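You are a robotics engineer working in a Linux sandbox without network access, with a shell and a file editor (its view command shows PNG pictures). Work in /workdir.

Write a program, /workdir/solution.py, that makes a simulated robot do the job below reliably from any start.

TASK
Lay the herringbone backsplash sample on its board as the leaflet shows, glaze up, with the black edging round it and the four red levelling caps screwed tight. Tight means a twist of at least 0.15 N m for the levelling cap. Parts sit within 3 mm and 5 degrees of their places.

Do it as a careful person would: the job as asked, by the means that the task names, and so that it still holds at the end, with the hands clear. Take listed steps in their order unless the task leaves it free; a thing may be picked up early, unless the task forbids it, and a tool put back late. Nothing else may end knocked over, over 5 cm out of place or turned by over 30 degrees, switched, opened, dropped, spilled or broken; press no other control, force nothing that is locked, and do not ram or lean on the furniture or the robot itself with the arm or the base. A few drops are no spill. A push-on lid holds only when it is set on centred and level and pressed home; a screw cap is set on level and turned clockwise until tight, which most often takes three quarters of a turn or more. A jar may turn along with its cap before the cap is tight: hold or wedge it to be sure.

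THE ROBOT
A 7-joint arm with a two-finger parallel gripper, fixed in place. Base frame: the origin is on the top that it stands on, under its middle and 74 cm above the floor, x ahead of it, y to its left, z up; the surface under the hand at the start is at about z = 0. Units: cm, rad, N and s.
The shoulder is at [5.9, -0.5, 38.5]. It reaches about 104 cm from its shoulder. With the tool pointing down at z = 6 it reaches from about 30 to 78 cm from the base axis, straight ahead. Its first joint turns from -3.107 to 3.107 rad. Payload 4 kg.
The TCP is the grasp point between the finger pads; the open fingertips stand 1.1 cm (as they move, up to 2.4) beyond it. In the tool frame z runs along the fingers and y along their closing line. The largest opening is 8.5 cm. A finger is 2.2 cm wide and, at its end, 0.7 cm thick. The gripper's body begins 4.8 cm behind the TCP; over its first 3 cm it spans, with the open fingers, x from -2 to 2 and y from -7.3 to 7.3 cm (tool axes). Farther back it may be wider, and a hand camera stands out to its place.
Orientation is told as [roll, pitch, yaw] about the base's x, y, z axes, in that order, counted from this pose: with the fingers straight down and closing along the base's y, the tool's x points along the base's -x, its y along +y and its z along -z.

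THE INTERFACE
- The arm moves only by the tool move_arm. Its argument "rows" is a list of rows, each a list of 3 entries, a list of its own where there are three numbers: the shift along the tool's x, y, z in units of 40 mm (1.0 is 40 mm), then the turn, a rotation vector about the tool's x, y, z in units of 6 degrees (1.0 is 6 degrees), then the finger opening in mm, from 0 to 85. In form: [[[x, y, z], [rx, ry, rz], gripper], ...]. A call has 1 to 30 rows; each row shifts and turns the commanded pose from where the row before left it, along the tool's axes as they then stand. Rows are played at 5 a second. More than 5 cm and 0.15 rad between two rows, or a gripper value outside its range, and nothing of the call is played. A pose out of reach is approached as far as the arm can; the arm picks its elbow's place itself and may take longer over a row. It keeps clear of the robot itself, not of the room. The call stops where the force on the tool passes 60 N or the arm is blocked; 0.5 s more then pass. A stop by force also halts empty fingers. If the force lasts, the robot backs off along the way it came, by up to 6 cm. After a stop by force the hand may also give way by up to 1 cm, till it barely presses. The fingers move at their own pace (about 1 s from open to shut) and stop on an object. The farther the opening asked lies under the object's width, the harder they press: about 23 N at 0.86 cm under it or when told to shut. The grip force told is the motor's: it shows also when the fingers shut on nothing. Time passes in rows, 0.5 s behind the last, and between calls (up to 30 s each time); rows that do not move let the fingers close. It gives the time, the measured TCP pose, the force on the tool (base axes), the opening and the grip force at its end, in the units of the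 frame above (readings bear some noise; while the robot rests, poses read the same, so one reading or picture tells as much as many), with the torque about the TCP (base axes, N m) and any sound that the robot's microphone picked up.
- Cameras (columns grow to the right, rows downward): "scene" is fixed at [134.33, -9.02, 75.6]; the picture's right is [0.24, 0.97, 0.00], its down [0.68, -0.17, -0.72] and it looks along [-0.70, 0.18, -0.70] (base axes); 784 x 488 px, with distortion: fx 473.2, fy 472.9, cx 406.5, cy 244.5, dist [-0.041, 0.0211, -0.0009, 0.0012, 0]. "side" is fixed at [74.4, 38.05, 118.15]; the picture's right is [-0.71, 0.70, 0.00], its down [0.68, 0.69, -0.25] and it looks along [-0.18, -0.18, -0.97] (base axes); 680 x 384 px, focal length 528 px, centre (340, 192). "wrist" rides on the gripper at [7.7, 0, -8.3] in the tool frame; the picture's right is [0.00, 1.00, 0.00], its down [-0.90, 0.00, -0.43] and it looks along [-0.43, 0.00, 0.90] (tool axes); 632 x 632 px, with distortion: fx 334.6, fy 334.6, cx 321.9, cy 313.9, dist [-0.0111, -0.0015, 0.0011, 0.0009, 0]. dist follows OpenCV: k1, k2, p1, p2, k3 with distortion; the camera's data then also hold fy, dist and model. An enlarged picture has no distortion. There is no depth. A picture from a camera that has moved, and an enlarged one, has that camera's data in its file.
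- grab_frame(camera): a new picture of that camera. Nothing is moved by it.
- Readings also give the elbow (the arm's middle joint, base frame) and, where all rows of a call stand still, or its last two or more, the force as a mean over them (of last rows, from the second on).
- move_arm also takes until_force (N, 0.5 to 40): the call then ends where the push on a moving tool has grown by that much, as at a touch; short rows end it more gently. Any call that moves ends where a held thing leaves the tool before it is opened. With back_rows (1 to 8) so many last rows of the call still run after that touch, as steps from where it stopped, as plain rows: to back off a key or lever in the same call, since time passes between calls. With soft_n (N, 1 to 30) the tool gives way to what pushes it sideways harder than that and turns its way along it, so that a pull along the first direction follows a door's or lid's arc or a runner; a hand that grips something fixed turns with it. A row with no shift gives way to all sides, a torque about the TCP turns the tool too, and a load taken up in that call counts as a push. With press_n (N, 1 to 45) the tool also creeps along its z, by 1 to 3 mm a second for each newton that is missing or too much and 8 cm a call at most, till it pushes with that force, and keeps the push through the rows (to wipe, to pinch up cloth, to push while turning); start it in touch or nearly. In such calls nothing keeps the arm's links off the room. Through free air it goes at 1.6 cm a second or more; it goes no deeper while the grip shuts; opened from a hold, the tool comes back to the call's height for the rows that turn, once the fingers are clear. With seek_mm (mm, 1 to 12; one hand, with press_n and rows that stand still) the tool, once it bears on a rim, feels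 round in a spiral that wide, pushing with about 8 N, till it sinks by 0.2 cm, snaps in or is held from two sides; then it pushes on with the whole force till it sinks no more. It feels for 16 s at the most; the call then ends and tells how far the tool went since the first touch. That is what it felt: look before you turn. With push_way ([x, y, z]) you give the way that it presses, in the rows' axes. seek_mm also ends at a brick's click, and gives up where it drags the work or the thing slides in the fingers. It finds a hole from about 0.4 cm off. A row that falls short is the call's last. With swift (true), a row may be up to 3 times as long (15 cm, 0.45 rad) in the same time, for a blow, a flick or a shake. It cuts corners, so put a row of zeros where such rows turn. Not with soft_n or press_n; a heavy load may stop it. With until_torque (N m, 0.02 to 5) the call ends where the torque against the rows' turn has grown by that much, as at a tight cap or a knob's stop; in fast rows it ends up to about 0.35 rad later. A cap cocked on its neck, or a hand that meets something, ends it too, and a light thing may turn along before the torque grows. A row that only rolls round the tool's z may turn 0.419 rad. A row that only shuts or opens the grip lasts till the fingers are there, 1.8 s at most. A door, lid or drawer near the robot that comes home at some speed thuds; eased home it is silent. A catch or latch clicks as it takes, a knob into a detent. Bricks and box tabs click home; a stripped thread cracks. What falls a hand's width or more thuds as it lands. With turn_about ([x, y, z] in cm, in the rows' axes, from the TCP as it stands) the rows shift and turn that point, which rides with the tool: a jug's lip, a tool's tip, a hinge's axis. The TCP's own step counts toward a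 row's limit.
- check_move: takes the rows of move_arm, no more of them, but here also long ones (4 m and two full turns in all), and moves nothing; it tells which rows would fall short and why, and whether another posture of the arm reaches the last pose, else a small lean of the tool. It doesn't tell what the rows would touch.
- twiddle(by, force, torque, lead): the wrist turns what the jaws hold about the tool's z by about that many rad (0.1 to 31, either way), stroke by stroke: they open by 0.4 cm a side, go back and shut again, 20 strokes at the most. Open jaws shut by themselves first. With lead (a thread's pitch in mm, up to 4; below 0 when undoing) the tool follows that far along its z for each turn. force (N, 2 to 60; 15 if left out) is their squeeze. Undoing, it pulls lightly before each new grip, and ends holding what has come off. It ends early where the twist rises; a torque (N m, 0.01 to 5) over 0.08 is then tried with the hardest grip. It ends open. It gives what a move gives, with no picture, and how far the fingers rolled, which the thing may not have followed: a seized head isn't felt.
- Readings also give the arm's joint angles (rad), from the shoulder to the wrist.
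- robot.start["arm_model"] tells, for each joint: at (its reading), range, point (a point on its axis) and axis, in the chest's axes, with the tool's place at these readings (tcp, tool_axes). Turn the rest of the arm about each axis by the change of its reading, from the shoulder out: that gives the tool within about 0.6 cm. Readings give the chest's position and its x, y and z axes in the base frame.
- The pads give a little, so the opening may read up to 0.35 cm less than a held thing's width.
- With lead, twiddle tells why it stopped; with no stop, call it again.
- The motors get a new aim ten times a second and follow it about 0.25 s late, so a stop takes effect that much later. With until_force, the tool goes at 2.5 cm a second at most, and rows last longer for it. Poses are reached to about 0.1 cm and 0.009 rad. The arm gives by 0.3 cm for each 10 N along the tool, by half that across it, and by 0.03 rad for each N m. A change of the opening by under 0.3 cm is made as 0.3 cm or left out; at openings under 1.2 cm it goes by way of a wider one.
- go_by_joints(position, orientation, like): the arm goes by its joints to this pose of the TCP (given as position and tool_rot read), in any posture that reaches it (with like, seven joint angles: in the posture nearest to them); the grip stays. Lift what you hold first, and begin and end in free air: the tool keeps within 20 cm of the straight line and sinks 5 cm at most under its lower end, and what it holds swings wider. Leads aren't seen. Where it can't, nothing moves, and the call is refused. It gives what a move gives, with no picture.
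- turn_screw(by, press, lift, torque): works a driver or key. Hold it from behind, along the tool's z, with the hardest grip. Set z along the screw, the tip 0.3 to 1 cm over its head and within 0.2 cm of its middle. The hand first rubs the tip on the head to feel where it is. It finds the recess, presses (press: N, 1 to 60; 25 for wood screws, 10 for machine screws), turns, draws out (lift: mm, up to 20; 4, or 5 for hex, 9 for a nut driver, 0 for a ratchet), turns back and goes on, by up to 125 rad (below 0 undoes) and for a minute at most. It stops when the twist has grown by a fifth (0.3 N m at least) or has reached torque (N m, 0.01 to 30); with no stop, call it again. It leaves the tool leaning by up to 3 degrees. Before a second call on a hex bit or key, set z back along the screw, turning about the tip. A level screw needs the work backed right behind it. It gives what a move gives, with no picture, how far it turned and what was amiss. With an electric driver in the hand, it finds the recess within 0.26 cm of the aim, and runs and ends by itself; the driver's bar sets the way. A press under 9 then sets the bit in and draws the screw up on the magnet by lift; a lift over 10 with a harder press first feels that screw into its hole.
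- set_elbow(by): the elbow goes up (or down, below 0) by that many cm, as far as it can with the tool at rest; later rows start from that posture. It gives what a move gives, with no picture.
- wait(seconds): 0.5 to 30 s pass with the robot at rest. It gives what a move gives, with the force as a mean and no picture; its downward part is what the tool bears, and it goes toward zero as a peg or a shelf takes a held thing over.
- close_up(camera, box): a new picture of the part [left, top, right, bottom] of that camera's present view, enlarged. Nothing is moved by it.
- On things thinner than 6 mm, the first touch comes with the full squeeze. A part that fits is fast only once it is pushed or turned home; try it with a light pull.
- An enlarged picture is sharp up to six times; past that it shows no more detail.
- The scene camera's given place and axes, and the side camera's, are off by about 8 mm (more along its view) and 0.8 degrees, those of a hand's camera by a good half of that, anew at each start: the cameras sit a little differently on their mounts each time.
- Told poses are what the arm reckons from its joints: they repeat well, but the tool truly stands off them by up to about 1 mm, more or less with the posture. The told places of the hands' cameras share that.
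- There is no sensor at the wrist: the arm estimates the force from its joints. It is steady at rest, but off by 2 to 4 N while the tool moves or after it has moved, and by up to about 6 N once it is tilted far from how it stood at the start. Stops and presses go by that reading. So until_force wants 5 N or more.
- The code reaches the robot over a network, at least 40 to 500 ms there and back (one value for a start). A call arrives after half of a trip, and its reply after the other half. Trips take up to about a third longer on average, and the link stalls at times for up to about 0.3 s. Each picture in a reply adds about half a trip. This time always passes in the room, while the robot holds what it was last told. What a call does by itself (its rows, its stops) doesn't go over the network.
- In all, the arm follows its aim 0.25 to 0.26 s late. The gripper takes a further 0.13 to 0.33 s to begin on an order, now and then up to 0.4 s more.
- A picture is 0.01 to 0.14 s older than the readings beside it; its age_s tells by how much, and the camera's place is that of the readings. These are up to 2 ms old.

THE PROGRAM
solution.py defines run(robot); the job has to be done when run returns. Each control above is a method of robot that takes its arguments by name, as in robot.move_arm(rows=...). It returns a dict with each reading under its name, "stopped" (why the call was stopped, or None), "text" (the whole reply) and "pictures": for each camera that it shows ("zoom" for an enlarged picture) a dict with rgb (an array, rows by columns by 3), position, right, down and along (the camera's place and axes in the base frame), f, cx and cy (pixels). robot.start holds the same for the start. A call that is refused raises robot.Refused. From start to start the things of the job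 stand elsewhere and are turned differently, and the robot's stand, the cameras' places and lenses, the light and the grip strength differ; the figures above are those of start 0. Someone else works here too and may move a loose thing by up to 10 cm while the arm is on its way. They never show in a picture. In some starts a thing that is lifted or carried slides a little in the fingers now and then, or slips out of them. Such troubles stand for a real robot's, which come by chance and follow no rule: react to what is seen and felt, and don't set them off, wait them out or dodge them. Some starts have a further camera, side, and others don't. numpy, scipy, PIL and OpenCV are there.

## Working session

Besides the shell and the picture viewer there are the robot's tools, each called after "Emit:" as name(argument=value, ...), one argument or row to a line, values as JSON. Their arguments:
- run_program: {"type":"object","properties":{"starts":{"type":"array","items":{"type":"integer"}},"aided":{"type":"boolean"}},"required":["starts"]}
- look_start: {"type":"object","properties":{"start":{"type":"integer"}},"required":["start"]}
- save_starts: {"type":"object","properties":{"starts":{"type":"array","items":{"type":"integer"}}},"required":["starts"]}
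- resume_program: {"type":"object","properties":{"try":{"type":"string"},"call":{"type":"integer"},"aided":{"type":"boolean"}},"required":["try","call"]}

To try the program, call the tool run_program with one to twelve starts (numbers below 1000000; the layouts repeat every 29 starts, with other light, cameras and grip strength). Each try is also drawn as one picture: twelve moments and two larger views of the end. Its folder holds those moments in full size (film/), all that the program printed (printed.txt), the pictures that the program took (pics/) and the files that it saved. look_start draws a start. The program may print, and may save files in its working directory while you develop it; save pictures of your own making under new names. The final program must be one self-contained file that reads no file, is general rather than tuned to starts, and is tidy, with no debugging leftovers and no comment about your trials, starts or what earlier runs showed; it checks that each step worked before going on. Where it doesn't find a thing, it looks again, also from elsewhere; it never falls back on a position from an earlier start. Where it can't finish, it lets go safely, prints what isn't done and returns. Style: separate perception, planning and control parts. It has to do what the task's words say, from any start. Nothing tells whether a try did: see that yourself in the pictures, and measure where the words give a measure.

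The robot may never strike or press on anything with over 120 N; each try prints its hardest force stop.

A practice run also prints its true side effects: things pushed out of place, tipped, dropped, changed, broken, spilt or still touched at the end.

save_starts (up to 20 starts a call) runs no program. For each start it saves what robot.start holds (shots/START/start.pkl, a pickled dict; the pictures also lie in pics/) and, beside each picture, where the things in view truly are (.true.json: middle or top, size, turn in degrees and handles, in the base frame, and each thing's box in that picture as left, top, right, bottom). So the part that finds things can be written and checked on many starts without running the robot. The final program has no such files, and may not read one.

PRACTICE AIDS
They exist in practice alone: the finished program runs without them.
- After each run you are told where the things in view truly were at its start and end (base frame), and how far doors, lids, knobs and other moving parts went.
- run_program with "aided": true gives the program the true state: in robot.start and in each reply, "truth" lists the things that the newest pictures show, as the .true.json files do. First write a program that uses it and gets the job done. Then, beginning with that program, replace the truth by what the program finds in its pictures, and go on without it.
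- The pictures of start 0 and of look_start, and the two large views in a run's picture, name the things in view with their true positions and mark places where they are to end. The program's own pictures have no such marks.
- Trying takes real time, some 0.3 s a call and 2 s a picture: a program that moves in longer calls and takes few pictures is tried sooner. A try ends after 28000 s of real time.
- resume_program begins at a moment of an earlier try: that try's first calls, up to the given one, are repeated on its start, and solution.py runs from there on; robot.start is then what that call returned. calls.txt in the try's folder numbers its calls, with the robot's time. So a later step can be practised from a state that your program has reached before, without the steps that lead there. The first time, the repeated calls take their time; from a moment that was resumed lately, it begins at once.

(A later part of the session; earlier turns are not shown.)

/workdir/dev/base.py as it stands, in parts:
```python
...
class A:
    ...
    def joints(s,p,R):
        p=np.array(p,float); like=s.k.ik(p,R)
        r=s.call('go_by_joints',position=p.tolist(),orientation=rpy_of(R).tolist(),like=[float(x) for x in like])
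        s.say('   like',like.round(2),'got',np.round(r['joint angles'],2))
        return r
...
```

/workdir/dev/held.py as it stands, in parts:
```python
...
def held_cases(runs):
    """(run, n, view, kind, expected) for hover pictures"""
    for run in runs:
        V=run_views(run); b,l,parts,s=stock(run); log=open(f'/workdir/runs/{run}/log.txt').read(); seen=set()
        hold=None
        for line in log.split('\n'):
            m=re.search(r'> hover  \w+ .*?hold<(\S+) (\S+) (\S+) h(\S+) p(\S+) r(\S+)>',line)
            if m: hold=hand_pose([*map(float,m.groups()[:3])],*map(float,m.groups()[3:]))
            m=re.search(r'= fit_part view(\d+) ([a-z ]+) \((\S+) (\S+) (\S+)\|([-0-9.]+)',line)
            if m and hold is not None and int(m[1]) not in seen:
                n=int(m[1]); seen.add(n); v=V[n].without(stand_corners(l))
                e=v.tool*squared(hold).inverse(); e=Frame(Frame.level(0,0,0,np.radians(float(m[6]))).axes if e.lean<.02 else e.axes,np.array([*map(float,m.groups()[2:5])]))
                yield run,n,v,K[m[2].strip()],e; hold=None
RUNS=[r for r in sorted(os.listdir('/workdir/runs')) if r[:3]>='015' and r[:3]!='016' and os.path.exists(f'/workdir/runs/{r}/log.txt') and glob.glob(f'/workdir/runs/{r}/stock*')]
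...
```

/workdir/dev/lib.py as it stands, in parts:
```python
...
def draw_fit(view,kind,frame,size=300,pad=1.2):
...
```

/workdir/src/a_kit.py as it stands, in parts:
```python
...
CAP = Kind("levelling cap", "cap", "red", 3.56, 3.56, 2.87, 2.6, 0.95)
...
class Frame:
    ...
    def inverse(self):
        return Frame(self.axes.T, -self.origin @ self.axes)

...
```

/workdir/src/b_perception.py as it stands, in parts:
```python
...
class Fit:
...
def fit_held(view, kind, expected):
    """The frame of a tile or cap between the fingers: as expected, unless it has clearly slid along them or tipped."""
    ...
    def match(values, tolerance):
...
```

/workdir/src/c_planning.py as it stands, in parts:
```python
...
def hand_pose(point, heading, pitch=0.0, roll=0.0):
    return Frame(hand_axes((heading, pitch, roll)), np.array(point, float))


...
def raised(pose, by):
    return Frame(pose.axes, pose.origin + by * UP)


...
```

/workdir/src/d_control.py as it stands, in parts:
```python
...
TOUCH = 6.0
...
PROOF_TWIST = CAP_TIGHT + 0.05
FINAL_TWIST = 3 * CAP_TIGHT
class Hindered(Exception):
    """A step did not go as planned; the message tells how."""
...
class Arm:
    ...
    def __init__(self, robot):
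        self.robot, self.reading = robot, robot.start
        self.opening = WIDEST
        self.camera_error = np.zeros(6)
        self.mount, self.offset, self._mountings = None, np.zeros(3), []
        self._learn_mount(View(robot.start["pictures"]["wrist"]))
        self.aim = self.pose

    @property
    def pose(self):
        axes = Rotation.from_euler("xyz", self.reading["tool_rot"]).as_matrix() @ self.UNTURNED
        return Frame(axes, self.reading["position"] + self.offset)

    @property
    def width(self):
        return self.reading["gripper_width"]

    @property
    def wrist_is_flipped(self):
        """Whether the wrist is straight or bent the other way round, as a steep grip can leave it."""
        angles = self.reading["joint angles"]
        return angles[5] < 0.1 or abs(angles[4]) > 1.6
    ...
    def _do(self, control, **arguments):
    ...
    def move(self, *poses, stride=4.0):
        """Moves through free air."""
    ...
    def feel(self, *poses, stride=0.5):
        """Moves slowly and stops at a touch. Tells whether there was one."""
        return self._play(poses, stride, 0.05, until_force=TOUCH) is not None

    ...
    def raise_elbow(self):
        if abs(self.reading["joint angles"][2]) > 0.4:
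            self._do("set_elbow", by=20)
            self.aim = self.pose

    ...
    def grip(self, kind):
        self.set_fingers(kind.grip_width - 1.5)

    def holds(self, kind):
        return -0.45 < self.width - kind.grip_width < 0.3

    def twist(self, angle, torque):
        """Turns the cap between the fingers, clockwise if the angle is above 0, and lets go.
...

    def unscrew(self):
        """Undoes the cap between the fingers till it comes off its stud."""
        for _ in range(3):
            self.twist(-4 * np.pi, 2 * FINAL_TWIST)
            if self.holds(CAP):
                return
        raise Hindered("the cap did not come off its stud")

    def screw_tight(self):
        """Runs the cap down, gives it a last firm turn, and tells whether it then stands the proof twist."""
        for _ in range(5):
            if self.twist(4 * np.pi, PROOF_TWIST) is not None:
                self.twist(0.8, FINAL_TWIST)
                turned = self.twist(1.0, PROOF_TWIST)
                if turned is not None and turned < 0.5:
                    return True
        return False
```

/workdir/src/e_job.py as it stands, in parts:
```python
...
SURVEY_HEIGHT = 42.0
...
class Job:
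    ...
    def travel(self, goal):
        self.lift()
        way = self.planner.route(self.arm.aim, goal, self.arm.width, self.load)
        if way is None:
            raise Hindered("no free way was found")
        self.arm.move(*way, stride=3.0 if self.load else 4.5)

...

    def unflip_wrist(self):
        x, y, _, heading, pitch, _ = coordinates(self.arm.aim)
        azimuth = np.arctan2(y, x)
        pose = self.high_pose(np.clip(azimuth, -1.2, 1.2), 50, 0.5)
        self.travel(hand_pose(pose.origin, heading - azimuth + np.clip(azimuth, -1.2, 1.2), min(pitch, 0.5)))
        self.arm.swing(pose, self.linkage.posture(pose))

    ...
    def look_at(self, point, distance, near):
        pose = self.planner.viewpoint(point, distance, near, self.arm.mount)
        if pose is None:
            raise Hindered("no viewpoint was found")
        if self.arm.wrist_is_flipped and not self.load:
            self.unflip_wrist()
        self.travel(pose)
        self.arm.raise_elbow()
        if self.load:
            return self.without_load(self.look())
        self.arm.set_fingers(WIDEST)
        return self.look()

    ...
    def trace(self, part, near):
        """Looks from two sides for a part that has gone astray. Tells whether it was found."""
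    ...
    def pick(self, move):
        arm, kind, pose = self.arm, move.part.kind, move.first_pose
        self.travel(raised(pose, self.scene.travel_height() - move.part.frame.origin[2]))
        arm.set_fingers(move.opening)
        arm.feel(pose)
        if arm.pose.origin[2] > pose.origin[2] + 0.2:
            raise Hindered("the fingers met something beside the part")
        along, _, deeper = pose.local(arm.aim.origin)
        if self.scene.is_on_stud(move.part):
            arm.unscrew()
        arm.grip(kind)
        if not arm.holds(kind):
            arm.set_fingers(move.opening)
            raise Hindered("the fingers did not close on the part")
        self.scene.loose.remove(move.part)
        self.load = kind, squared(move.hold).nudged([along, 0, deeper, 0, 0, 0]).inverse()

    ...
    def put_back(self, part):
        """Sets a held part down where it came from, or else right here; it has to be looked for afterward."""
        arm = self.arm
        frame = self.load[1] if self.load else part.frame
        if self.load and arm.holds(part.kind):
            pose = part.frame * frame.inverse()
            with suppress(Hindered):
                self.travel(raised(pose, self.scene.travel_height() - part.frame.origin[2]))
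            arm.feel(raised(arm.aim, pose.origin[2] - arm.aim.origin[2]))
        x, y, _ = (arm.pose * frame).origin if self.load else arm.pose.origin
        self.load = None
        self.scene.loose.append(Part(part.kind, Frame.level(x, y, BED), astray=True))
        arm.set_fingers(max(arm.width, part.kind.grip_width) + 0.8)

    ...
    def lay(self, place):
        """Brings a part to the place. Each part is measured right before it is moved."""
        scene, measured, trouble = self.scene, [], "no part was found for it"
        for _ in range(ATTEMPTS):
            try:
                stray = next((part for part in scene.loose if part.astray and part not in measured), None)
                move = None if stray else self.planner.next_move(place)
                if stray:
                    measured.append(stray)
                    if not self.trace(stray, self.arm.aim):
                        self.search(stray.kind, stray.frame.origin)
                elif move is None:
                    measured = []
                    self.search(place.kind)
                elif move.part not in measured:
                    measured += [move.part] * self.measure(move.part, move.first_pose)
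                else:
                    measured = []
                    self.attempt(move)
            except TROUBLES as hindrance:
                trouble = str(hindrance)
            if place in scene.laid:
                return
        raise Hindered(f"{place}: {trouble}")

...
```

Emit:
run_program(
  starts=[2902,2903,2904,2905,2906,2907],
)

```text
start 2902: the program ran to its end; ended at 1256 s after 464 calls; force stops 0; side effects: none; picture: runs/018_start2902/film.png
truly, at the start (base frame, cm): tile sample board middle [50.0, -20.5, 2.1], turned 96.0 degrees; white half tile middle [67.5, 9.4, 0.5], turned -156.0 degrees; white tile middle [66.2, -46.2, 0.5], turned 100.0 degrees; white tile middle [64.3, -59.8, 0.5], turned 100.0 degrees; white tile middle [55.6, -46.1, 0.5], turned 83.0 degrees; white tile middle [56.7, -62.4, 0.5], turned 86.0 degrees; white half tile middle [40.9, 9.6, 0.5], turned 7.0 degrees; green tile middle [48.4, -45.7, 0.5], turned 90.0 degrees; green half tile middle [31.5, 12.0, 0.5], turned 38.0 degrees; green tile middle [41.9, -60.9, 0.5], turned 95.0 degrees; green tile middle [39.5, -45.5, 0.5], turned 121.0 degrees; green half tile middle [30.5, 0.7, 0.5], turned 124.0 degrees; green tile middle [24.9, -59.4, 0.5], turned -104.0 degrees; short black edging middle [52.0, 15.3, 0.8], turned 90.0 degrees; short black edging middle [48.6, 23.2, 0.8], turned 88.0 degrees; long black edging middle [50.6, 27.4, 0.8], turned -92.0 degrees
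truly, at the end (base frame, cm): tile sample board middle [50.1, -20.4, 2.1], turned 96.0 degrees; white half tile middle [42.9, -21.2, 2.1], turned -174.0 degrees; white tile middle [55.8, -14.4, 2.1], turned -174.0 degrees; white tile middle [49.9, -9.6, 2.1], turned -173.0 degrees; white tile middle [52.1, -31.0, 2.1], turned -174.0 degrees; white tile middle [46.2, -26.3, 2.1], turned -174.0 degrees; white half tile middle [59.0, -19.5, 2.1], turned 6.0 degrees; green tile middle [42.1, -13.1, 2.1], turned 95.0 degrees; green half tile middle [58.0, -8.8, 2.1], turned 7.0 degrees; green tile middle [54.0, -22.7, 2.1], turned 96.0 degrees; green tile middle [59.9, -27.6, 2.1], turned 96.0 degrees; green half tile middle [44.1, -32.0, 2.1], turned 96.0 degrees; green tile middle [48.0, -18.0, 2.1], turned -84.0 degrees; short black edging middle [52.3, -34.8, 2.4], turned 96.0 degrees; short black edging middle [49.3, -6.0, 2.4], turned 96.0 degrees; long black edging middle [39.3, -21.6, 2.4], turned -174.0 degrees

start 2903: the program ran to its end; ended at 1309 s after 464 calls; force stops 0; side effects: none; picture: runs/018_start2903/film.png
truly, at the start (base frame, cm): tile sample board middle [53.8, 18.4, 2.1], turned 135.0 degrees; white half tile middle [58.7, 38.9, 0.5], turned -51.0 degrees; white tile middle [80.5, 12.1, 0.5], turned 155.0 degrees; white tile middle [93.0, -1.0, 0.5], turned 40.0 degrees; white tile middle [77.2, 2.5, 0.5], turned 146.0 degrees; white tile middle [91.0, -14.0, 0.5], turned 134.0 degrees; white half tile middle [46.0, 40.2, 0.5], turned 108.0 degrees; green tile middle [67.0, -5.3, 0.5], turned 160.0 degrees; green half tile middle [13.4, 51.2, 0.5], turned 94.0 degrees; green tile middle [85.2, -23.7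, 0.5], turned -138.0 degrees; green tile middle [67.5, -27.3, 0.5], turned 156.0 degrees; green half tile middle [18.6, 28.0, 0.5], turned -50.0 degrees; green tile middle [78.6, -11.6, 0.5], turned 141.0 degrees; short black edging middle [30.6, 40.1, 0.8], turned 127.0 degrees; short black edging middle [28.0, 48.1, 0.8], turned 137.0 degrees; long black edging middle [23.1, 50.4, 0.8], turned 135.0 degrees
truly, at the end (base frame, cm): tile sample board middle [53.8, 18.4, 2.1], turned 135.0 degrees; white half tile middle [60.2, 24.8, 2.1], turned -45.0 degrees; white tile middle [54.4, 26.7, 2.1], turned -135.0 degrees; white tile middle [54.4, 11.5, 2.1], turned 45.0 degrees; white tile middle [62.1, 11.4, 2.1], turned -135.0 degrees; white tile middle [46.8, 26.7, 2.1], turned -135.0 degrees; white half tile middle [48.7, 13.4, 2.1], turned 136.0 degrees; green tile middle [58.2, 19.1, 2.1], turned 135.0 degrees; green half tile middle [56.4, 5.7, 2.1], turned 135.0 degrees; green tile middle [43.0, 19.1, 2.1], turned 134.0 degrees; green tile middle [65.9, 19.1, 2.1], turned 134.0 degrees; green half tile middle [52.6, 32.5, 2.1], turned -46.0 degrees; green tile middle [50.6, 19.1, 2.1], turned 135.0 degrees; short black edging middle [44.0, 29.2, 2.4], turned 135.0 degrees; short black edging middle [64.5, 8.7, 2.4], turned 135.0 degrees; long black edging middle [46.1, 10.8, 2.4], turned 45.0 degrees

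start 2904: the program ran to its end; ended at 857 s after 457 calls; force stops 0; side effects: none; picture: runs/018_start2904/film.png
truly, at the start (base frame, cm): tile sample board middle [53.8, 18.4, 2.1], turned 135.0 degrees; white half tile middle [57.8, 38.5, 0.5], turned -111.0 degrees; white tile middle [83.5, 10.0, 0.5], turned -152.0 degrees; white tile middle [93.1, -0.5, 0.5], turned -39.0 degrees; white tile middle [74.4, 3.0, 0.5], turned 135.0 degrees; white tile middle [84.1, -10.2, 0.5], turned 157.0 degrees; white half tile middle [44.4, 45.1, 0.5], turned -89.0 degrees; green tile middle [70.8, -3.5, 0.5], turned 130.0 degrees; green half tile middle [36.0, 31.8, 0.5], turned 60.0 degrees; green tile middle [78.9, -25.6, 0.5], turned -96.0 degrees; green tile middle [66.0, -9.7, 0.5], turned 129.0 degrees; green half tile middle [9.2, 50.3, 0.5], turned 170.0 degrees; green tile middle [58.8, -22.9, 0.5], turned -51.0 degrees; short black edging middle [26.8, 42.3, 0.8], turned 132.0 degrees; short black edging middle [30.1, 52.2, 0.8], turned 133.0 degrees; long black edging middle [23.1, 50.4, 0.8], turned 135.0 degrees
truly, at the end (base frame, cm): tile sample board middle [53.8, 18.4, 2.1], turned 135.0 degrees; white half tile middle [60.2, 24.8, 2.1], turned -135.0 degrees; white tile middle [54.4, 26.7, 2.1], turned -135.0 degrees; white tile middle [54.5, 11.5, 2.1], turned 45.0 degrees; white tile middle [62.1, 11.4, 2.1], turned -135.0 degrees; white tile middle [46.8, 26.7, 2.1], turned -134.0 degrees; white half tile middle [48.7, 13.4, 2.1], turned -45.0 degrees; green tile middle [50.7, 19.0, 2.1], turned 135.0 degrees; green half tile middle [52.6, 32.5, 2.1], turned -44.0 degrees; green tile middle [43.0, 19.1, 2.1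], turned -46.0 degrees; green tile middle [58.3, 19.1, 2.1], turned 135.0 degrees; green half tile middle [56.3, 5.8, 2.1], turned -135.0 degrees; green tile middle [65.9, 19.1, 2.1], turned -45.0 degrees; short black edging middle [64.5, 8.8, 2.4], turned 135.0 degrees; short black edging middle [44.1, 29.1, 2.4], turned 135.0 degrees; long black edging middle [46.1, 10.8, 2.4], turned 45.0 degrees
Stopped: levelling cap at (-8.1, 5.4) on the board: a move was stopped: it fell short
Not done: levelling cap at (-8.1, 5.4) on the board
Not done: levelling cap at (8.1, 5.4) on the board
Not done: levelling cap at (-8.1, -5.4) on the board
Not done: levelling cap at (8.1, -5.4) on the board

start 2905: the program ran to its end; ended at 1463 s after 492 calls; force stops 0; side effects: none; picture: runs/018_start2905/film.png
truly, at the start (base frame, cm): tile sample board middle [46.7, 25.5, 2.1], turned 135.0 degrees; white half tile middle [34.5, 42.5, 0.5], turned 141.0 degrees; white tile middle [74.2, 17.5, 0.5], turned -69.0 degrees; white tile middle [88.4, 0.8, 0.5], turned -10.0 degrees; white tile middle [68.3, 10.8, 0.5], turned 139.0 degrees; white tile middle [73.2, -3.0, 0.5], turned -14.0 degrees; white half tile middle [57.0, 39.1, 0.5], turned 144.0 degrees; green tile middle [61.6, 6.5, 0.5], turned 128.0 degrees; green half tile middle [24.3, 39.6, 0.5], turned -154.0 degrees; green tile middle [53.8, -17.1, 0.5], turned -5.0 degrees; green tile middle [56.3, 0.4, 0.5], turned 137.0 degrees; green half tile middle [6.2, 36.1, 0.5], turned -138.0 degrees; green tile middle [68.5, -11.9, 0.5], turned 139.0 degrees; short black edging middle [22.6, 50.2, 0.8], turned 137.0 degrees; short black edging middle [20.1, 56.1, 0.8], turned 136.0 degrees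; long black edging middle [6.8, 56.8, 0.8], turned 142.0 degrees
truly, at the end (base frame, cm): tile sample board middle [46.7, 25.5, 2.1], turned 135.0 degrees; white half tile middle [41.7, 20.4, 2.1], turned 134.0 degrees; white tile middle [47.4, 18.5, 2.1], turned 45.0 degrees; white tile middle [39.7, 33.8, 2.1], turned 46.0 degrees; white tile middle [47.4, 33.8, 2.1], turned -135.0 degrees; white tile middle [55.0, 18.6, 2.1], turned 45.0 degrees; white half tile middle [53.1, 31.9, 2.1], turned 134.0 degrees; green tile middle [35.9, 26.1, 2.1], turned 136.0 degrees; green half tile middle [45.4, 39.5, 2.1], turned -135.0 degrees; green tile middle [58.8, 26.1, 2.1], turned -45.0 degrees; green tile middle [43.5, 26.1, 2.1], turned 136.0 degrees; green half tile middle [49.3, 12.7, 2.1], turned -135.0 degrees; green tile middle [51.2, 26.1, 2.1], turned 135.0 degrees; short black edging middle [57.4, 15.7, 2.4], turned 135.0 degrees; short black edging middle [36.9, 36.2, 2.4], turned 135.0 degrees; long black edging middle [39.0, 17.8, 2.4], turned 45.0 degrees

start 2906: the program ran to its end; ended at 1262 s after 457 calls; force stops 0; side effects: none; picture: runs/018_start2906/film.png
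truly, at the start (base frame, cm): tile sample board middle [46.8, 24.6, 2.1], turned 141.0 degrees; white half tile middle [50.9, 46.5, 0.5], turned -41.0 degrees; white tile middle [78.4, 14.4, 0.5], turned -97.0 degrees; white tile middle [86.3, 2.6, 0.5], turned 95.0 degrees; white tile middle [67.1, 10.9, 0.5], turned 137.0 degrees; white tile middle [69.4, -2.4, 0.5], turned 45.0 degrees; white half tile middle [32.2, 48.3, 0.5], turned 137.0 degrees; green tile middle [61.1, 3.4, 0.5], turned 144.0 degrees; green half tile middle [24.8, 44.4, 0.5], turned 179.0 degrees; green tile middle [78.4, -13.0, 0.5], turned 72.0 degrees; green tile middle [54.4, -6.0, 0.5], turned 30.0 degrees; green half tile middle [10.5, 35.7, 0.5], turned -83.0 degrees; green tile middle [53.8, -21.9, 0.5], turned -31.0 degrees; short black edging middle [21.9, 50.3, 0.8], turned 134.0 degrees; short black edging middle [19.4, 54.6, 0.8], turned 137.0 degrees; long black edging middle [17.6, 58.2, 0.8], turned 134.0 degrees
truly, at the end (base frame, cm): tile sample board middle [46.8, 24.7, 2.1], turned 140.0 degrees; white half tile middle [52.6, 31.6, 2.1], turned -39.0 degrees; white tile middle [48.2, 17.8, 2.1], turned -129.0 degrees; white tile middle [39.1, 32.3, 2.1], turned -130.0 degrees; white tile middle [46.7, 33.0, 2.1], turned -129.0 degrees; white tile middle [55.8, 18.6, 2.1], turned 50.0 degrees; white half tile middle [42.3, 19.2, 2.1], turned 141.0 degrees; green tile middle [51.3, 25.8, 2.1], turned 141.0 degrees; green half tile middle [50.6, 12.3, 2.1], turned 141.0 degrees; green tile middle [36.1, 24.3, 2.1], turned -40.0 degrees; green tile middle [43.6, 25.0, 2.1], turned -39.0 degrees; green half tile middle [44.3, 38.6, 2.1], turned -129.0 degrees;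 green tile middle [58.9, 26.5, 2.1], turned -39.0 degrees; short black edging middle [58.4, 15.9, 2.4], turned 141.0 degrees; short black edging middle [36.0, 34.4, 2.4], turned 140.0 degrees; long black edging middle [39.9, 16.3, 2.4], turned 50.0 degrees

start 2907: the program ran to its end; ended at 1340 s after 507 calls; force stops 0; side effects: none; picture: runs/018_start2907/film.png
truly, at the start (base frame, cm): tile sample board middle [53.8, 18.4, 2.1], turned 135.0 degrees; white half tile middle [46.9, 48.1, 0.5], turned 52.0 degrees; white tile middle [96.6, -9.6, 0.5], turned 58.0 degrees; white tile middle [80.4, 11.9, 0.5], turned -19.0 degrees; white tile middle [88.4, -0.8, 0.5], turned 157.0 degrees; white tile middle [80.8, -23.0, 0.5], turned 53.0 degrees; white half tile middle [39.3, 34.9, 0.5], turned 14.0 degrees; green tile middle [69.6, 0.7, 0.5], turned 124.0 degrees; green half tile middle [18.2, 29.1, 0.5], turned 170.0 degrees; green tile middle [73.0, -15.9, 0.5], turned -61.0 degrees; green tile middle [64.5, -6.5, 0.5], turned 128.0 degrees; green half tile middle [30.7, 25.2, 0.5], turned 150.0 degrees; green tile middle [68.3, -25.4, 0.5], turned 148.0 degrees; short black edging middle [20.2, 40.2, 0.8], turned 131.0 degrees; short black edging middle [11.5, 51.8, 0.8], turned -46.0 degrees; long black edging middle [21.2, 50.0, 0.8], turned 134.0 degrees
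truly, at the end (base frame, cm): tile sample board middle [53.8, 18.4, 2.1], turned 135.0 degrees; white half tile middle [48.8, 13.4, 2.1], turned 45.0 degrees; white tile middle [54.5, 11.5, 2.1], turned 45.0 degrees; white tile middle [62.1, 11.5, 2.1], turned 45.0 degrees; white tile middle [54.5, 26.8, 2.1], turned -136.0 degrees; white tile middle [46.8, 26.8, 2.1], turned 44.0 degrees; white half tile middle [60.2, 24.8, 2.1], turned 45.0 degrees; green tile middle [42.9, 19.1, 2.1], turned 135.0 degrees; green half tile middle [56.3, 5.8, 2.1], turned 135.0 degrees; green tile middle [50.6, 19.1, 2.1], turned -45.0 degrees; green tile middle [58.3, 19.1, 2.1], turned 135.0 degrees; green half tile middle [52.5, 32.5, 2.1], turned 136.0 degrees; green tile middle [65.9, 19.1, 2.1], turned 135.0 degrees; short black edging middle [44.1, 29.1, 2.4], turned 135.0 degrees; short black edging middle [64.5, 8.8, 2.4], turned -45.0 degrees; long black edging middle [46.2, 10.8, 2.4], turned 45.0 degrees
```

```bash
cd /workdir; python3 dev/brief.py 018_start290{2,3,4,5,6,7} | grep -v "L twNone tw[0-9.]* tw[None0-9.]* tw0.0[0-9] -\?0.0[0-9]* *$"
```

```text
== 018_start2902 t1256 SWEEP cal [[0.29, 0.573, 0.255, 0.002, 0.003, -0.005], (51.09 -20.29 0.00|96.0), 179] 
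#110 t205 white tile at (10.8, 0.0): S !#117[the fingers did not come down on the tile] {new white tile(66.91 -52.61 -0.00)} S L -0.01 
#285 t494 long edging at (0.0, 11.8): L 0.077 0.467 NUDGE#306 0.497 -0.01 -0.01 
== 018_start2903 t1308 SWEEP cal [[0.327, 0.091, -0.054, 0.005, 0.006, -0.009], (54.38 18.99 -0.00|135.0), 207] 
== 018_start2904 t857 SWEEP cal [[0.012, -0.313, -0.264, 0.005, -0.003, -0.0], (54.58 19.14 -0.00|135.0), 199] 
#146 t259 white half tile at (0.0, 8.1): L SLIP#155 !#155[a move was stopped: stopped in row 5: the held thing left the tool; th] PUTBACK !#156[a move was stopped: stopped in row 5: the held thing left the tool; th] TRACE#156 stray (44.48 45.20 0.11|-0.4 lean0.052) [3.1s] L 0.037 
#195 t336 green tile at (-2.7, -2.7): L SLIP#205 !#205[a move was stopped: stopped in row 10: the held thing left the tool; t] PUTBACK !#206[a move was stopped: stopped in row 10: the held thing left the tool; t] TRACE#206 stray (57.75 18.74 1.93|133.8 lean0.016) [7.5s] NUDGE#210 0.817 0.017 
#223 t383 green half tile at (10.8, -8.1): L SLIP#233 !#233[a move was stopped: stopped in row 6: the held thing left the tool; th] PUTBACK !#234[a move was stopped: stopped in row 6: the held thing left the tool; th] TRACE#234 stray (43.99 32.60 0.52|45.1 lean0.410) [4.0s] L 0.027 
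#390 t656 cap at (-8.1, 5.4): L twNone tw6.14 twNone tw0.01 !#410[a move was stopped: it fell short] TRACE#410 !#412[a move was stopped: it fell short] L !#414[a move was stopped: it fell short] TRACE#414 !#416[a move was stopped: it fell short] L !#418[a move was stopped: it fell short] TRACE#418 !#420[a move was stopped: it fell short] L !#422[a move was stopped: it fell short] TRACE#422 !#424[a move was stopped: it fell short] L !#426[a move was stopped: it fell short] TRACE#426 !#428[a move was stopped: it fell short] !#430[a move was stopped: it fell short] !#432[a move was stopped: it fell short] !#434[a move was stopped: it fell short] !#436[a move was stopped: it fell short] !#438[a move was stopped: it fell short] !#440[a move was stopped: it fell short] !#442[a move was stopped: it fell short] !#444[a move was stopped: it fell short] !#446[a move was stopped: it fell short] !#4
== 018_start2905 t1462 SWEEP SWEEP cal [[0.482, -0.149, -1.686, -0.0, -0.001, -0.002], (47.51 26.27 0.00|135.0), 169] 
#172 t362 green tile at (-8.1, -8.1): L 0.377 !#189[the part does not sit in its place] TRACE#189 stray (59.14 26.06 1.87|135.1 lean0.047) [4.8s] NUDGE#194 0.427 0.017 
#262 t539 green tile at (8.1, 8.1): L SLIP#272 !#272[a move was stopped: stopped in row 11: the held thing left the tool; t] PUTBACK !#273[a move was stopped: stopped in row 11: the held thing left the tool; t] TRACE#273 stray (38.19 24.12 2.17|135.7 lean0.127) [6.3s] L 0.017 
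#313 t641 long edging at (0.0, 11.8): L 0.487 0.097 NUDGE#334 0.517 -0.01 0.007 
== 018_start2906 t1262 SWEEP cal [[-0.061, 0.206, -0.185, -0.003, -0.002, -0.01], (47.50 25.38 -0.00|140.5), 176] 
#271 t494 long edging at (0.0, 11.8): L 0.127 0.497 NUDGE#291 0.487 -0.00 0.017 
== 018_start2907 t1339 SWEEP cal [[-0.381, 0.188, 1.202, -0.005, -0.003, -0.008], (54.51 19.15 -0.00|135.0), 232] 
#72 t148 white half tile at (0.0, -8.1): L !#81[the fingers did not close on the part] L 0.017 
#102 t196 white tile at (-5.4, 5.4): S {new white tile(76.92 9.52 0.00)} {gone white tile(75.69 9.95 0.00)} L 0.017 
#134 t259 white tile at (10.8, 0.0): M S {new white tile(73.49 -17.34 0.00)} {gone white tile(73.31 -16.96 0.00)} L 0.017 
#177 t338 white half tile at (0.0, 8.1): {new white half tile(41.04 55.48 -0.00)} L 0.017 
#320 t570 long edging at (0.0, 11.8): L 0.307 0.577 NUDGE#340 0.497 -0.02 -0.01 
#431 t872 cap at (8.1, 5.4): L twNone tw5.96 twNone tw0.12 0.037 
```

```bash
cd /workdir; cat > dev/show.sh <<'E'
#!/bin/bash
# show RUN from to
awk -v a=$2 -v b=$3 '{ if (match($0,/#[0-9]+ /)) n=substr($0,RSTART+1,RLENGTH-2)+0; if (n>=a && n<=b) print }' /workdir/runs/$1/log.txt | grep -v "next_move\|> pick\|> hover\|> set_down\|> check\|> update\|= measure\|> touch\|fit_board" | sed 's/  */ /g; s/the force on the tool changed.*/TOUCH/' | cut -c1-190; echo
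E
chmod +x dev/show.sh; dev/show.sh 018_start2904 398 414; grep -A3 "^#40[4-9]\|^#41[0-2]" runs/018_start2904/texts.txt | cut -c1-260 | head -20; grep -c wait runs/018_*/calls.txt; grep "^#410" -A16 runs/018_start2904/texts.txt | grep -i "joint\|elbow"
```

```text
 #398 move_ t669 <40.84 36.97 8.57 h0.52 p-0.00 r0.00> F[-0.8, 0.1, -1.7] M0.06 w2.69 q3 -0.27 q7 -0.58 
 #399 move_ t671 <56.44 9.69 8.44 h0.26 p-0.00 r0.00> F[-0.6, 1.3, -1.0] M-0.01 w2.69 q3 -0.28 q7 -0.21 
 #400 pic wrist w2.69
 = fit_held view400 levelling cap (56.44 9.72 5.13|-15.0) -> (56.44 9.72 5.13|-15.0) 
 = board_is_at -> True 
 #401 move_ t672 <56.47 9.60 8.16 h0.26 p-0.00 r0.00> F[-1.0, 0.6, -0.6] M0.08 w2.69 q3 -0.27 q7 -0.21 
 #402 move_ t675 <56.44 9.61 6.50 h0.26 p-0.00 r0.00> F[0.9, 2.0, -0.1] M0.05 w2.69 q3 -0.26 q7 -0.22 stopped in row 9: TOUCH
 #403 twidd t725 <56.43 9.61 6.28 h-2.88 p-0.01 r0.00> F[-0.7, 0.8, -0.5] M0.20 w4.09 q3 0.65 q7 -2.40 
 = twist 12.566 0.200 -> None 
 #404 twidd t767 <56.46 9.68 6.13 h-2.06 p-0.01 r0.01> F[0.3, 0.5, -2.2] M0.14 w4.03 q3 0.48 q7 -1.71 the twist at the wrist rose to the torque asked for 
 = twist 12.566 0.200 -> 6.144 
 #405 twidd t782 <56.48 9.67 6.10 h-2.92 p-0.01 r-0.00> F[0.0, 0.7, 0.1] M0.15 w3.95 q3 0.67 q7 -2.41 
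 = twist 0.800 0.450 -> None 
 #406 twidd t794 <56.52 9.63 6.12 h3.30 p-0.01 r-0.00> F[0.3, 0.8, -1.0] M0.17 w4.00 q3 0.69 q7 -2.47 the twist at the wrist rose to the torque asked for 
 = twist 1.000 0.200 -> 0.017 
 #407 move_ t796 <56.52 9.62 8.67 h3.30 p-0.01 r-0.00> F[-0.7, 2.7, -2.3] M0.02 w4.00 q3 0.72 q7 -2.49 
 #408 move_ t798 <56.50 9.63 8.73 h2.45 p-0.01 r0.00> F[-1.5, 2.0, 0.2] M0.11 w4.00 q3 1.63 q7 -3.06 
 #409 move_ t799 <56.51 9.62 8.75 h2.45 p-0.01 r0.00> F[-1.1, 1.9, 0.3] M0.11 w4.00 q3 1.63 q7 -3.06 
 #410 wait t800 <56.50 9.62 8.75 h2.45 p-0.01 r0.00> F[-1.3, 1.7, 0.1] M0.11 w4.00 q3 1.63 q7 -3.06 
 ! touch a move was stopped: it fell short
 ! check a move was stopped: it fell short
 ! carry a move was stopped: it fell short
 > trace levelling cap(56.47 9.62 2.60|-15.0)* <56.50 9.62 8.75 h2.45 p-0.01 r0.00>
 #411 move_ t801 <56.48 9.72 8.85 h2.45 p-0.01 r0.00> F[-1.6, 1.7, -0.3] M0.05 w4.00 q3 1.66 q7 -3.06 
 #412 wait t803 <56.47 9.78 8.93 h2.45 p-0.01 r0.00> F[-1.8, 1.6, -0.7] M0.10 w4.00 q3 1.66 q7 -3.07 
 ! trace a move was stopped: it fell short
 > carry LAY levelling cap(56.47 9.62 2.60|-15.0)* hold<0.00 0.00 3.32 h0.52 p-0.00 r0.00> o4.0 -> (56.47 9.62 2.60|-15.0) c0.2
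 #413 move_ t804 <56.47 9.79 8.93 h2.45 p-0.01 r0.00> F[-1.9, 1.6, -0.9] M0.10 w4.00 q3 1.66 q7 -3.07 
 #414 wait t805 <56.47 9.79 8.93 h2.45 p-0.01 r0.00> F[-1.7, 1.6, -0.9] M0.08 w4.00 q3 1.66 q7 -3.07 
 ! pick a move was stopped: it fell short
 ! carry a move was stopped: it fell short
 > trace levelling cap(56.47 9.62 2.60|-15.0)* <56.47 9.79 8.93 h2.45 p-0.01 r0.00>

#404 time: 766.6
position: [56.39, 9.64, 6.13]
tool_rot: [-0.007, -0.009, 1.084]
contact_force: [0.3, 0.5, -2.2]
--
#405 time: 781.5
position: [56.41, 9.63, 6.1]
tool_rot: [0.005, -0.01, 0.22]
contact_force: [0.0, 0.7, 0.1]
--
#406 time: 793.6
position: [56.45, 9.59, 6.12]
tool_rot: [0.002, -0.012, 0.161]
contact_force: [0.3, 0.8, -1.0]
--
#410 time: 800.4
position: [56.43, 9.58, 8.75]
tool_rot: [-0.001, -0.012, -0.695]
contact_force: [-1.3, 1.7, 0.1]
--
runs/018_start2902/calls.txt:8
runs/018_start2903/calls.txt:9
runs/018_start2904/calls.txt:30
runs/018_start2905/calls.txt:4
runs/018_start2906/calls.txt:4
runs/018_start2907/calls.txt:8
joint angles: [0.883, 1.555, 1.632, 1.655, -1.55, 1.618, -3.063]
elbow: [33.7, 31.71, 38.5]
```

```bash
cd /workdir; grep -v "^ *#" runs/018_start2905/log.txt | head -14 | cut -c1-150; dev/show.sh 018_start2905 175 189; grep -B1 -h "wait t" runs/018_start2903/log.txt runs/018_start2907/log.txt | sed 's/  */ /g' | cut -c1-130 | head -30
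```

```text
> survey 
 > sweep  0
 = sweep -> [9] 
 = find_board  -> None 
 = find_board  -> None 
 > sweep  8
 = sweep -> [9] 
 = find_board  -> (47.39 27.19 -0.00|134.9) [1.7s]
 = find_leaflet  -> (38.39 8.94 0.00|38.8) [8.9s]
 > calibrate 
  = find_board  -> (45.97 26.64 -0.00|134.9) 
  = calibrate  -> [[0.482, -0.149, -1.686, -0.0, -0.001, -0.002], (47.51 26.27 0.00|135.0), 169] 
  = fit_board view49 (47.51 26.27 0.00|135.0) 0.200 -> Fit(47.50 26.24 0.00|135.2) s1.00/0.82 
 = find_leaflet  -> (39.01 8.27 0.00|39.2) [7.9s]
 #175 pic wrist w8.52
 > carry LAY green tile(53.95 -17.03 -0.00|175.4) hold<-2.10 0.00 2.39 h3.14 p-0.00 r0.00> o6.3 -> (58.92 26.19 1.60|135.0) c4.5
 #176 move_ t368 <56.11 -17.14 7.45 h-0.08 p-0.00 r-0.00> F[-1.1, 0.2, -0.3] M0.02 w8.52 q3 -0.04 q7 0.21 
 #177 move_ t370 <56.05 -17.12 7.56 h-0.08 p0.00 r-0.00> F[-0.2, 1.1, -0.3] M-0.04 w6.31 q3 -0.04 q7 0.21 
 #178 move_ t373 <56.14 -17.16 2.39 h-0.08 p0.00 r-0.00> F[-0.2, 0.5, 1.5] M-0.09 w6.31 q3 -0.03 q7 0.21 
 #179 move_ t374 <56.10 -17.16 2.51 h-0.08 p0.00 r-0.00> F[-0.3, 1.4, 0.7] M-0.11 w4.87 q3 -0.03 q7 0.21 
 #180 move_ t376 <56.02 -17.15 7.54 h-0.08 p0.00 r-0.00> F[-1.5, 0.0, -1.0] M-0.09 w4.87 q3 -0.04 q7 0.21 
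 #181 move_ t380 <60.73 24.93 7.49 h-0.78 p0.01 r0.00> F[-0.4, 0.6, 0.1] M-0.09 w4.87 q3 0.24 q7 -1.04 
 #182 pic wrist w4.87
 = fit_held view182 green tile (59.23 26.49 5.08|135.2 lean0.008) -> (59.03 26.52 5.04|135.2 lean0.149) 
 = board_is_at -> True 
 #183 move_ t382 <61.09 24.66 6.92 h-0.79 p-0.15 r-0.00> F[0.0, 0.1, -0.4] M-0.09 w4.87 q3 0.15 q7 -0.95 
 #184 move_ t385 <60.87 24.35 4.88 h-0.79 p-0.15 r-0.00> F[-0.2, 1.0, 0.2] M-0.13 w4.87 q3 0.14 q7 -0.94 
 #185 move_ t386 <60.87 24.34 4.91 h-0.79 p-0.15 r-0.00> F[-0.1, 0.8, 1.1] M-0.14 w5.71 q3 0.14 q7 -0.94 
 #186 move_ t388 <60.88 24.36 7.66 h-0.79 p-0.15 r-0.00> F[0.1, 0.5, -0.7] M-0.09 w5.71 q3 0.15 q7 -0.94 
 #187 move_ t390 <58.97 26.12 7.58 h-0.79 p-0.01 r0.00> F[-0.7, 1.2, -0.5] M0.12 w5.71 q3 0.23 q7 -1.06 
 #188 move_ t391 <58.95 26.12 7.54 h-0.79 p-0.00 r-0.00> F[-0.3, 1.3, 0.1] M0.15 w2.45 q3 0.23 q7 -1.06 
 #189 move_ t394 <59.02 26.21 5.36 h-0.79 p-0.00 r-0.00> F[-0.5, 1.1, 1.0] M-0.04 w2.45 q3 0.22 q7 -1.06 stopped in row 11: TOUCH
 = touch -> 0.377 
 ! check the part does not sit in its place
 ! carry the part does not sit in its place
 > trace green tile(58.92 26.19 1.60|135.0)* <59.02 26.21 5.36 h-0.79 p-0.00 r-0.00>

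 #21 move_ t41 <52.68 20.59 9.74 h-0.96 p-0.01 r-0.01> F[-1.7, -1.4, -0.2] M0.01 w8.51 q3 -0.25 q7 -1.61 
 #22 wait t43 <52.68 20.59 9.73 h-0.96 p-0.01 r-0.01> F[-1.6, -1.3, -0.3] M0.03 w8.51 q3 -0.25 q7 -1.61 
--
 #31 move_ t76 <77.25 2.55 7.81 h-0.58 p0.00 r0.00> F[-0.6, -0.9, 0.1] M-0.29 w8.51 q3 0.39 q7 -0.51 
 #32 wait t78 <77.10 2.48 7.54 h-0.58 p0.00 r-0.00> F[-0.9, -1.2, -0.9] M-0.09 w8.51 q3 0.39 q7 -0.51 
--
 #51 move_ t110 <78.70 13.03 7.84 h-0.44 p0.10 r-0.00> F[1.3, -1.9, 1.1] M-0.26 w8.51 q3 0.38 q7 -0.55 
 #52 wait t112 <78.39 12.96 7.46 h-0.44 p0.10 r-0.01> F[0.2, -2.7, -1.2] M-0.04 w8.51 q3 0.38 q7 -0.55 
--
 #94 move_ t189 <76.05 1.89 6.87 h-0.01 p0.55 r-0.00> F[-1.5, -1.0, -1.7] M0.04 w1.61 q3 0.05 q7 0.19 
 #95 wait t190 <76.09 1.89 6.90 h-0.01 p0.55 r-0.00> F[-1.5, -0.8, -1.4] M0.01 w1.61 q3 0.05 q7 0.19 
--
 #124 move_ t249 <75.47 0.85 7.06 h-0.16 p0.55 r-0.00> F[-1.1, 1.1, -1.6] M-0.22 w1.61 q3 0.19 q7 -0.03 
 #125 wait t251 <75.50 0.84 7.08 h-0.16 p0.55 r-0.00> F[-1.1, 1.2, -1.7] M-0.24 w1.61 q3 0.19 q7 -0.03 
--
 #225 move_ t422 <77.20 -10.23 7.95 h-0.68 p0.00 r0.00> F[-1.0, -1.5, 1.0] M-0.18 w8.51 q3 0.10 q7 -0.51 
 #226 wait t424 <76.92 -10.21 7.50 h-0.68 p-0.00 r-0.00> F[-1.5, 0.8, -1.2] M-0.12 w8.51 q3 0.10 q7 -0.51 
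--
 #248 move_ t469 <73.22 -20.73 7.06 h-0.29 p0.39 r0.00> F[-1.2, -1.4, 0.1] M-0.14 w1.61 q3 -0.04 q7 -0.05 
 #249 wait t471 <73.26 -20.72 7.07 h-0.29 p0.39 r-0.00> F[-1.3, -1.6, 0.1] M-0.13 w1.61 q3 -0.04 q7 -0.05 
--
 #276 move_ t522 <56.09 5.14 7.64 h0.78 p-0.00 r0.00> F[-1.5, -2.3, -1.4] M0.04 w4.92 q3 -0.32 q7 0.32 
 #277 wait t524 <56.07 5.17 7.65 h0.78 p-0.00 r0.00> F[-1.7, -2.3, -1.6] M0.03 w4.92 q3 -0.32 q7 0.32 
--
 #318 move_ t602 <64.39 8.52 8.14 h0.78 p0.01 r-0.00> F[-1.2, -1.7, -0.9] M-0.10 w1.40 q3 -0.42 q7 0.32 
 #319 wait t604 <64.32 8.51 8.16 h0.78 p0.00 r-0.00> F[-1.2, -2.1, -0.7] M-0.01 w1.40 q3 -0.41 q7 0.31 
--
 #31 move_ t71 <79.61 12.39 7.87 h-0.33 p0.11 r0.00> F[0.5, 1.6, 1.1] M-0.38 w8.53 q3 0.26 q7 -0.46 
 #32 wait t73 <79.37 12.35 7.47 h-0.33 p0.11 r0.00> F[0.8, 0.7, -0.2] M-0.03 w8.53 q3 0.26 q7 -0.46 
--
```

```bash
cd /workdir && python3 - <<'E'
def sub(f,a,b):
    s=open(f).read(); assert s.count(a)==1,(f,a,s.count(a)); open(f,'w').write(s.replace(a,b))
B='src/b_perception.py'; J='src/e_job.py'; C='src/d_control.py'
sub(C,'''    @property
    def wrist_is_flipped(self):
        """Whether the wrist is straight or bent the other way round, as a steep grip can leave it."""
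        angles = self.reading["joint angles"]
        return angles[5] < 0.1 or abs(angles[4]) > 1.6
''','''    @property
    def is_contorted(self):
        """Whether the elbow has sunk, or the wrist is wound up, straight or bent the other way round."""
        _, _, elbow, _, forearm, wrist, hand = self.reading["joint angles"]
        return wrist < 0.1 or abs(forearm) > 1.6 or abs(elbow) > 1.4 or abs(hand) > 3.0
''')
sub(C,'''    def unscrew(self):
        """Undoes the cap between the fingers till it comes off its stud."""
        for _ in range(3):
            self.twist(-4 * np.pi, 2 * FINAL_TWIST)
            if self.holds(CAP):
                return
        raise Hindered("the cap did not come off its stud")
''','''    def unwind(self):
        """Turns the hand back from the end of its joint's range, where twisting leaves it."""
        step = self.reading["joint angles"][6] / 10 / np.radians(6)
        self._do("move_arm", rows=[[[0, 0, 0], [0, 0, step], self.opening * 10]] * 10)
        self.aim = self.pose
        self.raise_elbow()

    def unscrew(self):
        """Undoes the cap between the fingers, and draws it off its stud."""
        for _ in range(3):
            self.twist(-4 * np.pi, 2 * FINAL_TWIST)
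            if self.holds(CAP):
                self.grip(CAP)
                self.feel(raised(self.aim, 1.5))
                break
        self.unwind()
''')
sub(C,'''        for _ in range(5):
            if self.twist(4 * np.pi, PROOF_TWIST) is not None:
                self.twist(0.8, FINAL_TWIST)
                turned = self.twist(1.0, PROOF_TWIST)
                if turned is not None and turned < 0.5:
                    return True
        return False
''','''        turned = None
        for _ in range(5):
            if self.twist(4 * np.pi, PROOF_TWIST) is not None:
                self.twist(0.8, FINAL_TWIST)
                turned = self.twist(1.0, PROOF_TWIST)
                if turned is not None and turned < 0.5:
                    break
        self.unwind()
        return turned is not None and turned < 0.5
''')
sub(J,'''            arm.unscrew()
        arm.grip(kind)
''','''            arm.unscrew()
        else:
            arm.grip(kind)
''')
sub(J,'''    def unflip_wrist(self):
''','''    def straighten(self):
        """Goes up, and there takes the usual posture by the joints."""
''')
sub(J,'''        self.travel(hand_pose(pose.origin, heading - azimuth + np.clip(azimuth, -1.2, 1.2), min(pitch, 0.5)))
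''','''        with suppress(Hindered):
            self.travel(hand_pose(pose.origin, heading - azimuth + np.clip(azimuth, -1.2, 1.2), min(pitch, 0.5)))
        if self.arm.aim.origin[2] < SURVEY_HEIGHT - 8:
            self.arm.move(raised(self.arm.aim, SURVEY_HEIGHT - 8 - self.arm.aim.origin[2]))
''')
sub(J,'''        if self.arm.wrist_is_flipped and not self.load:
            self.unflip_wrist()
''','''        if self.arm.is_contorted and not self.load:
            self.straighten()
''')
sub(J,'''                    measured.append(stray)
                    if not self.trace(stray, self.arm.aim):
''','''                    if self.trace(stray, self.arm.aim):
                        measured.append(stray)
                    else:
''')
E
cd dev; cat > t23.py <<'E'
from held import *
c=[x for x in held_cases(['018_start2905']) if x[1]==182][0]; run,n,v,k,e=c
f=fit_held(v,k,e); cv2.imwrite('/workdir/pics/t23.png',np.hstack([draw_fit(v,k,e,500),draw_fit(v,k,f,500)]))
for run,n,v,k,e in held_cases([r for r in RUNS if r[:3]=='018']):
    if k.shape=='edging': continue
    d=e.inverse()*fit_held(v,k,e)
    if np.abs(d.origin).max()>.01: print(run,n,k.name,d.origin.round(2),round(d.lean,3))
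E
sed -i "s/m=re.search(r'= fit_part view(/m=re.search(r'= fit_(?:part|held) view(/" held.py; python3 t23.py
```

```text
018_start2905 182 green tile [-0.16 -0.08 -0.05] 0.099
```

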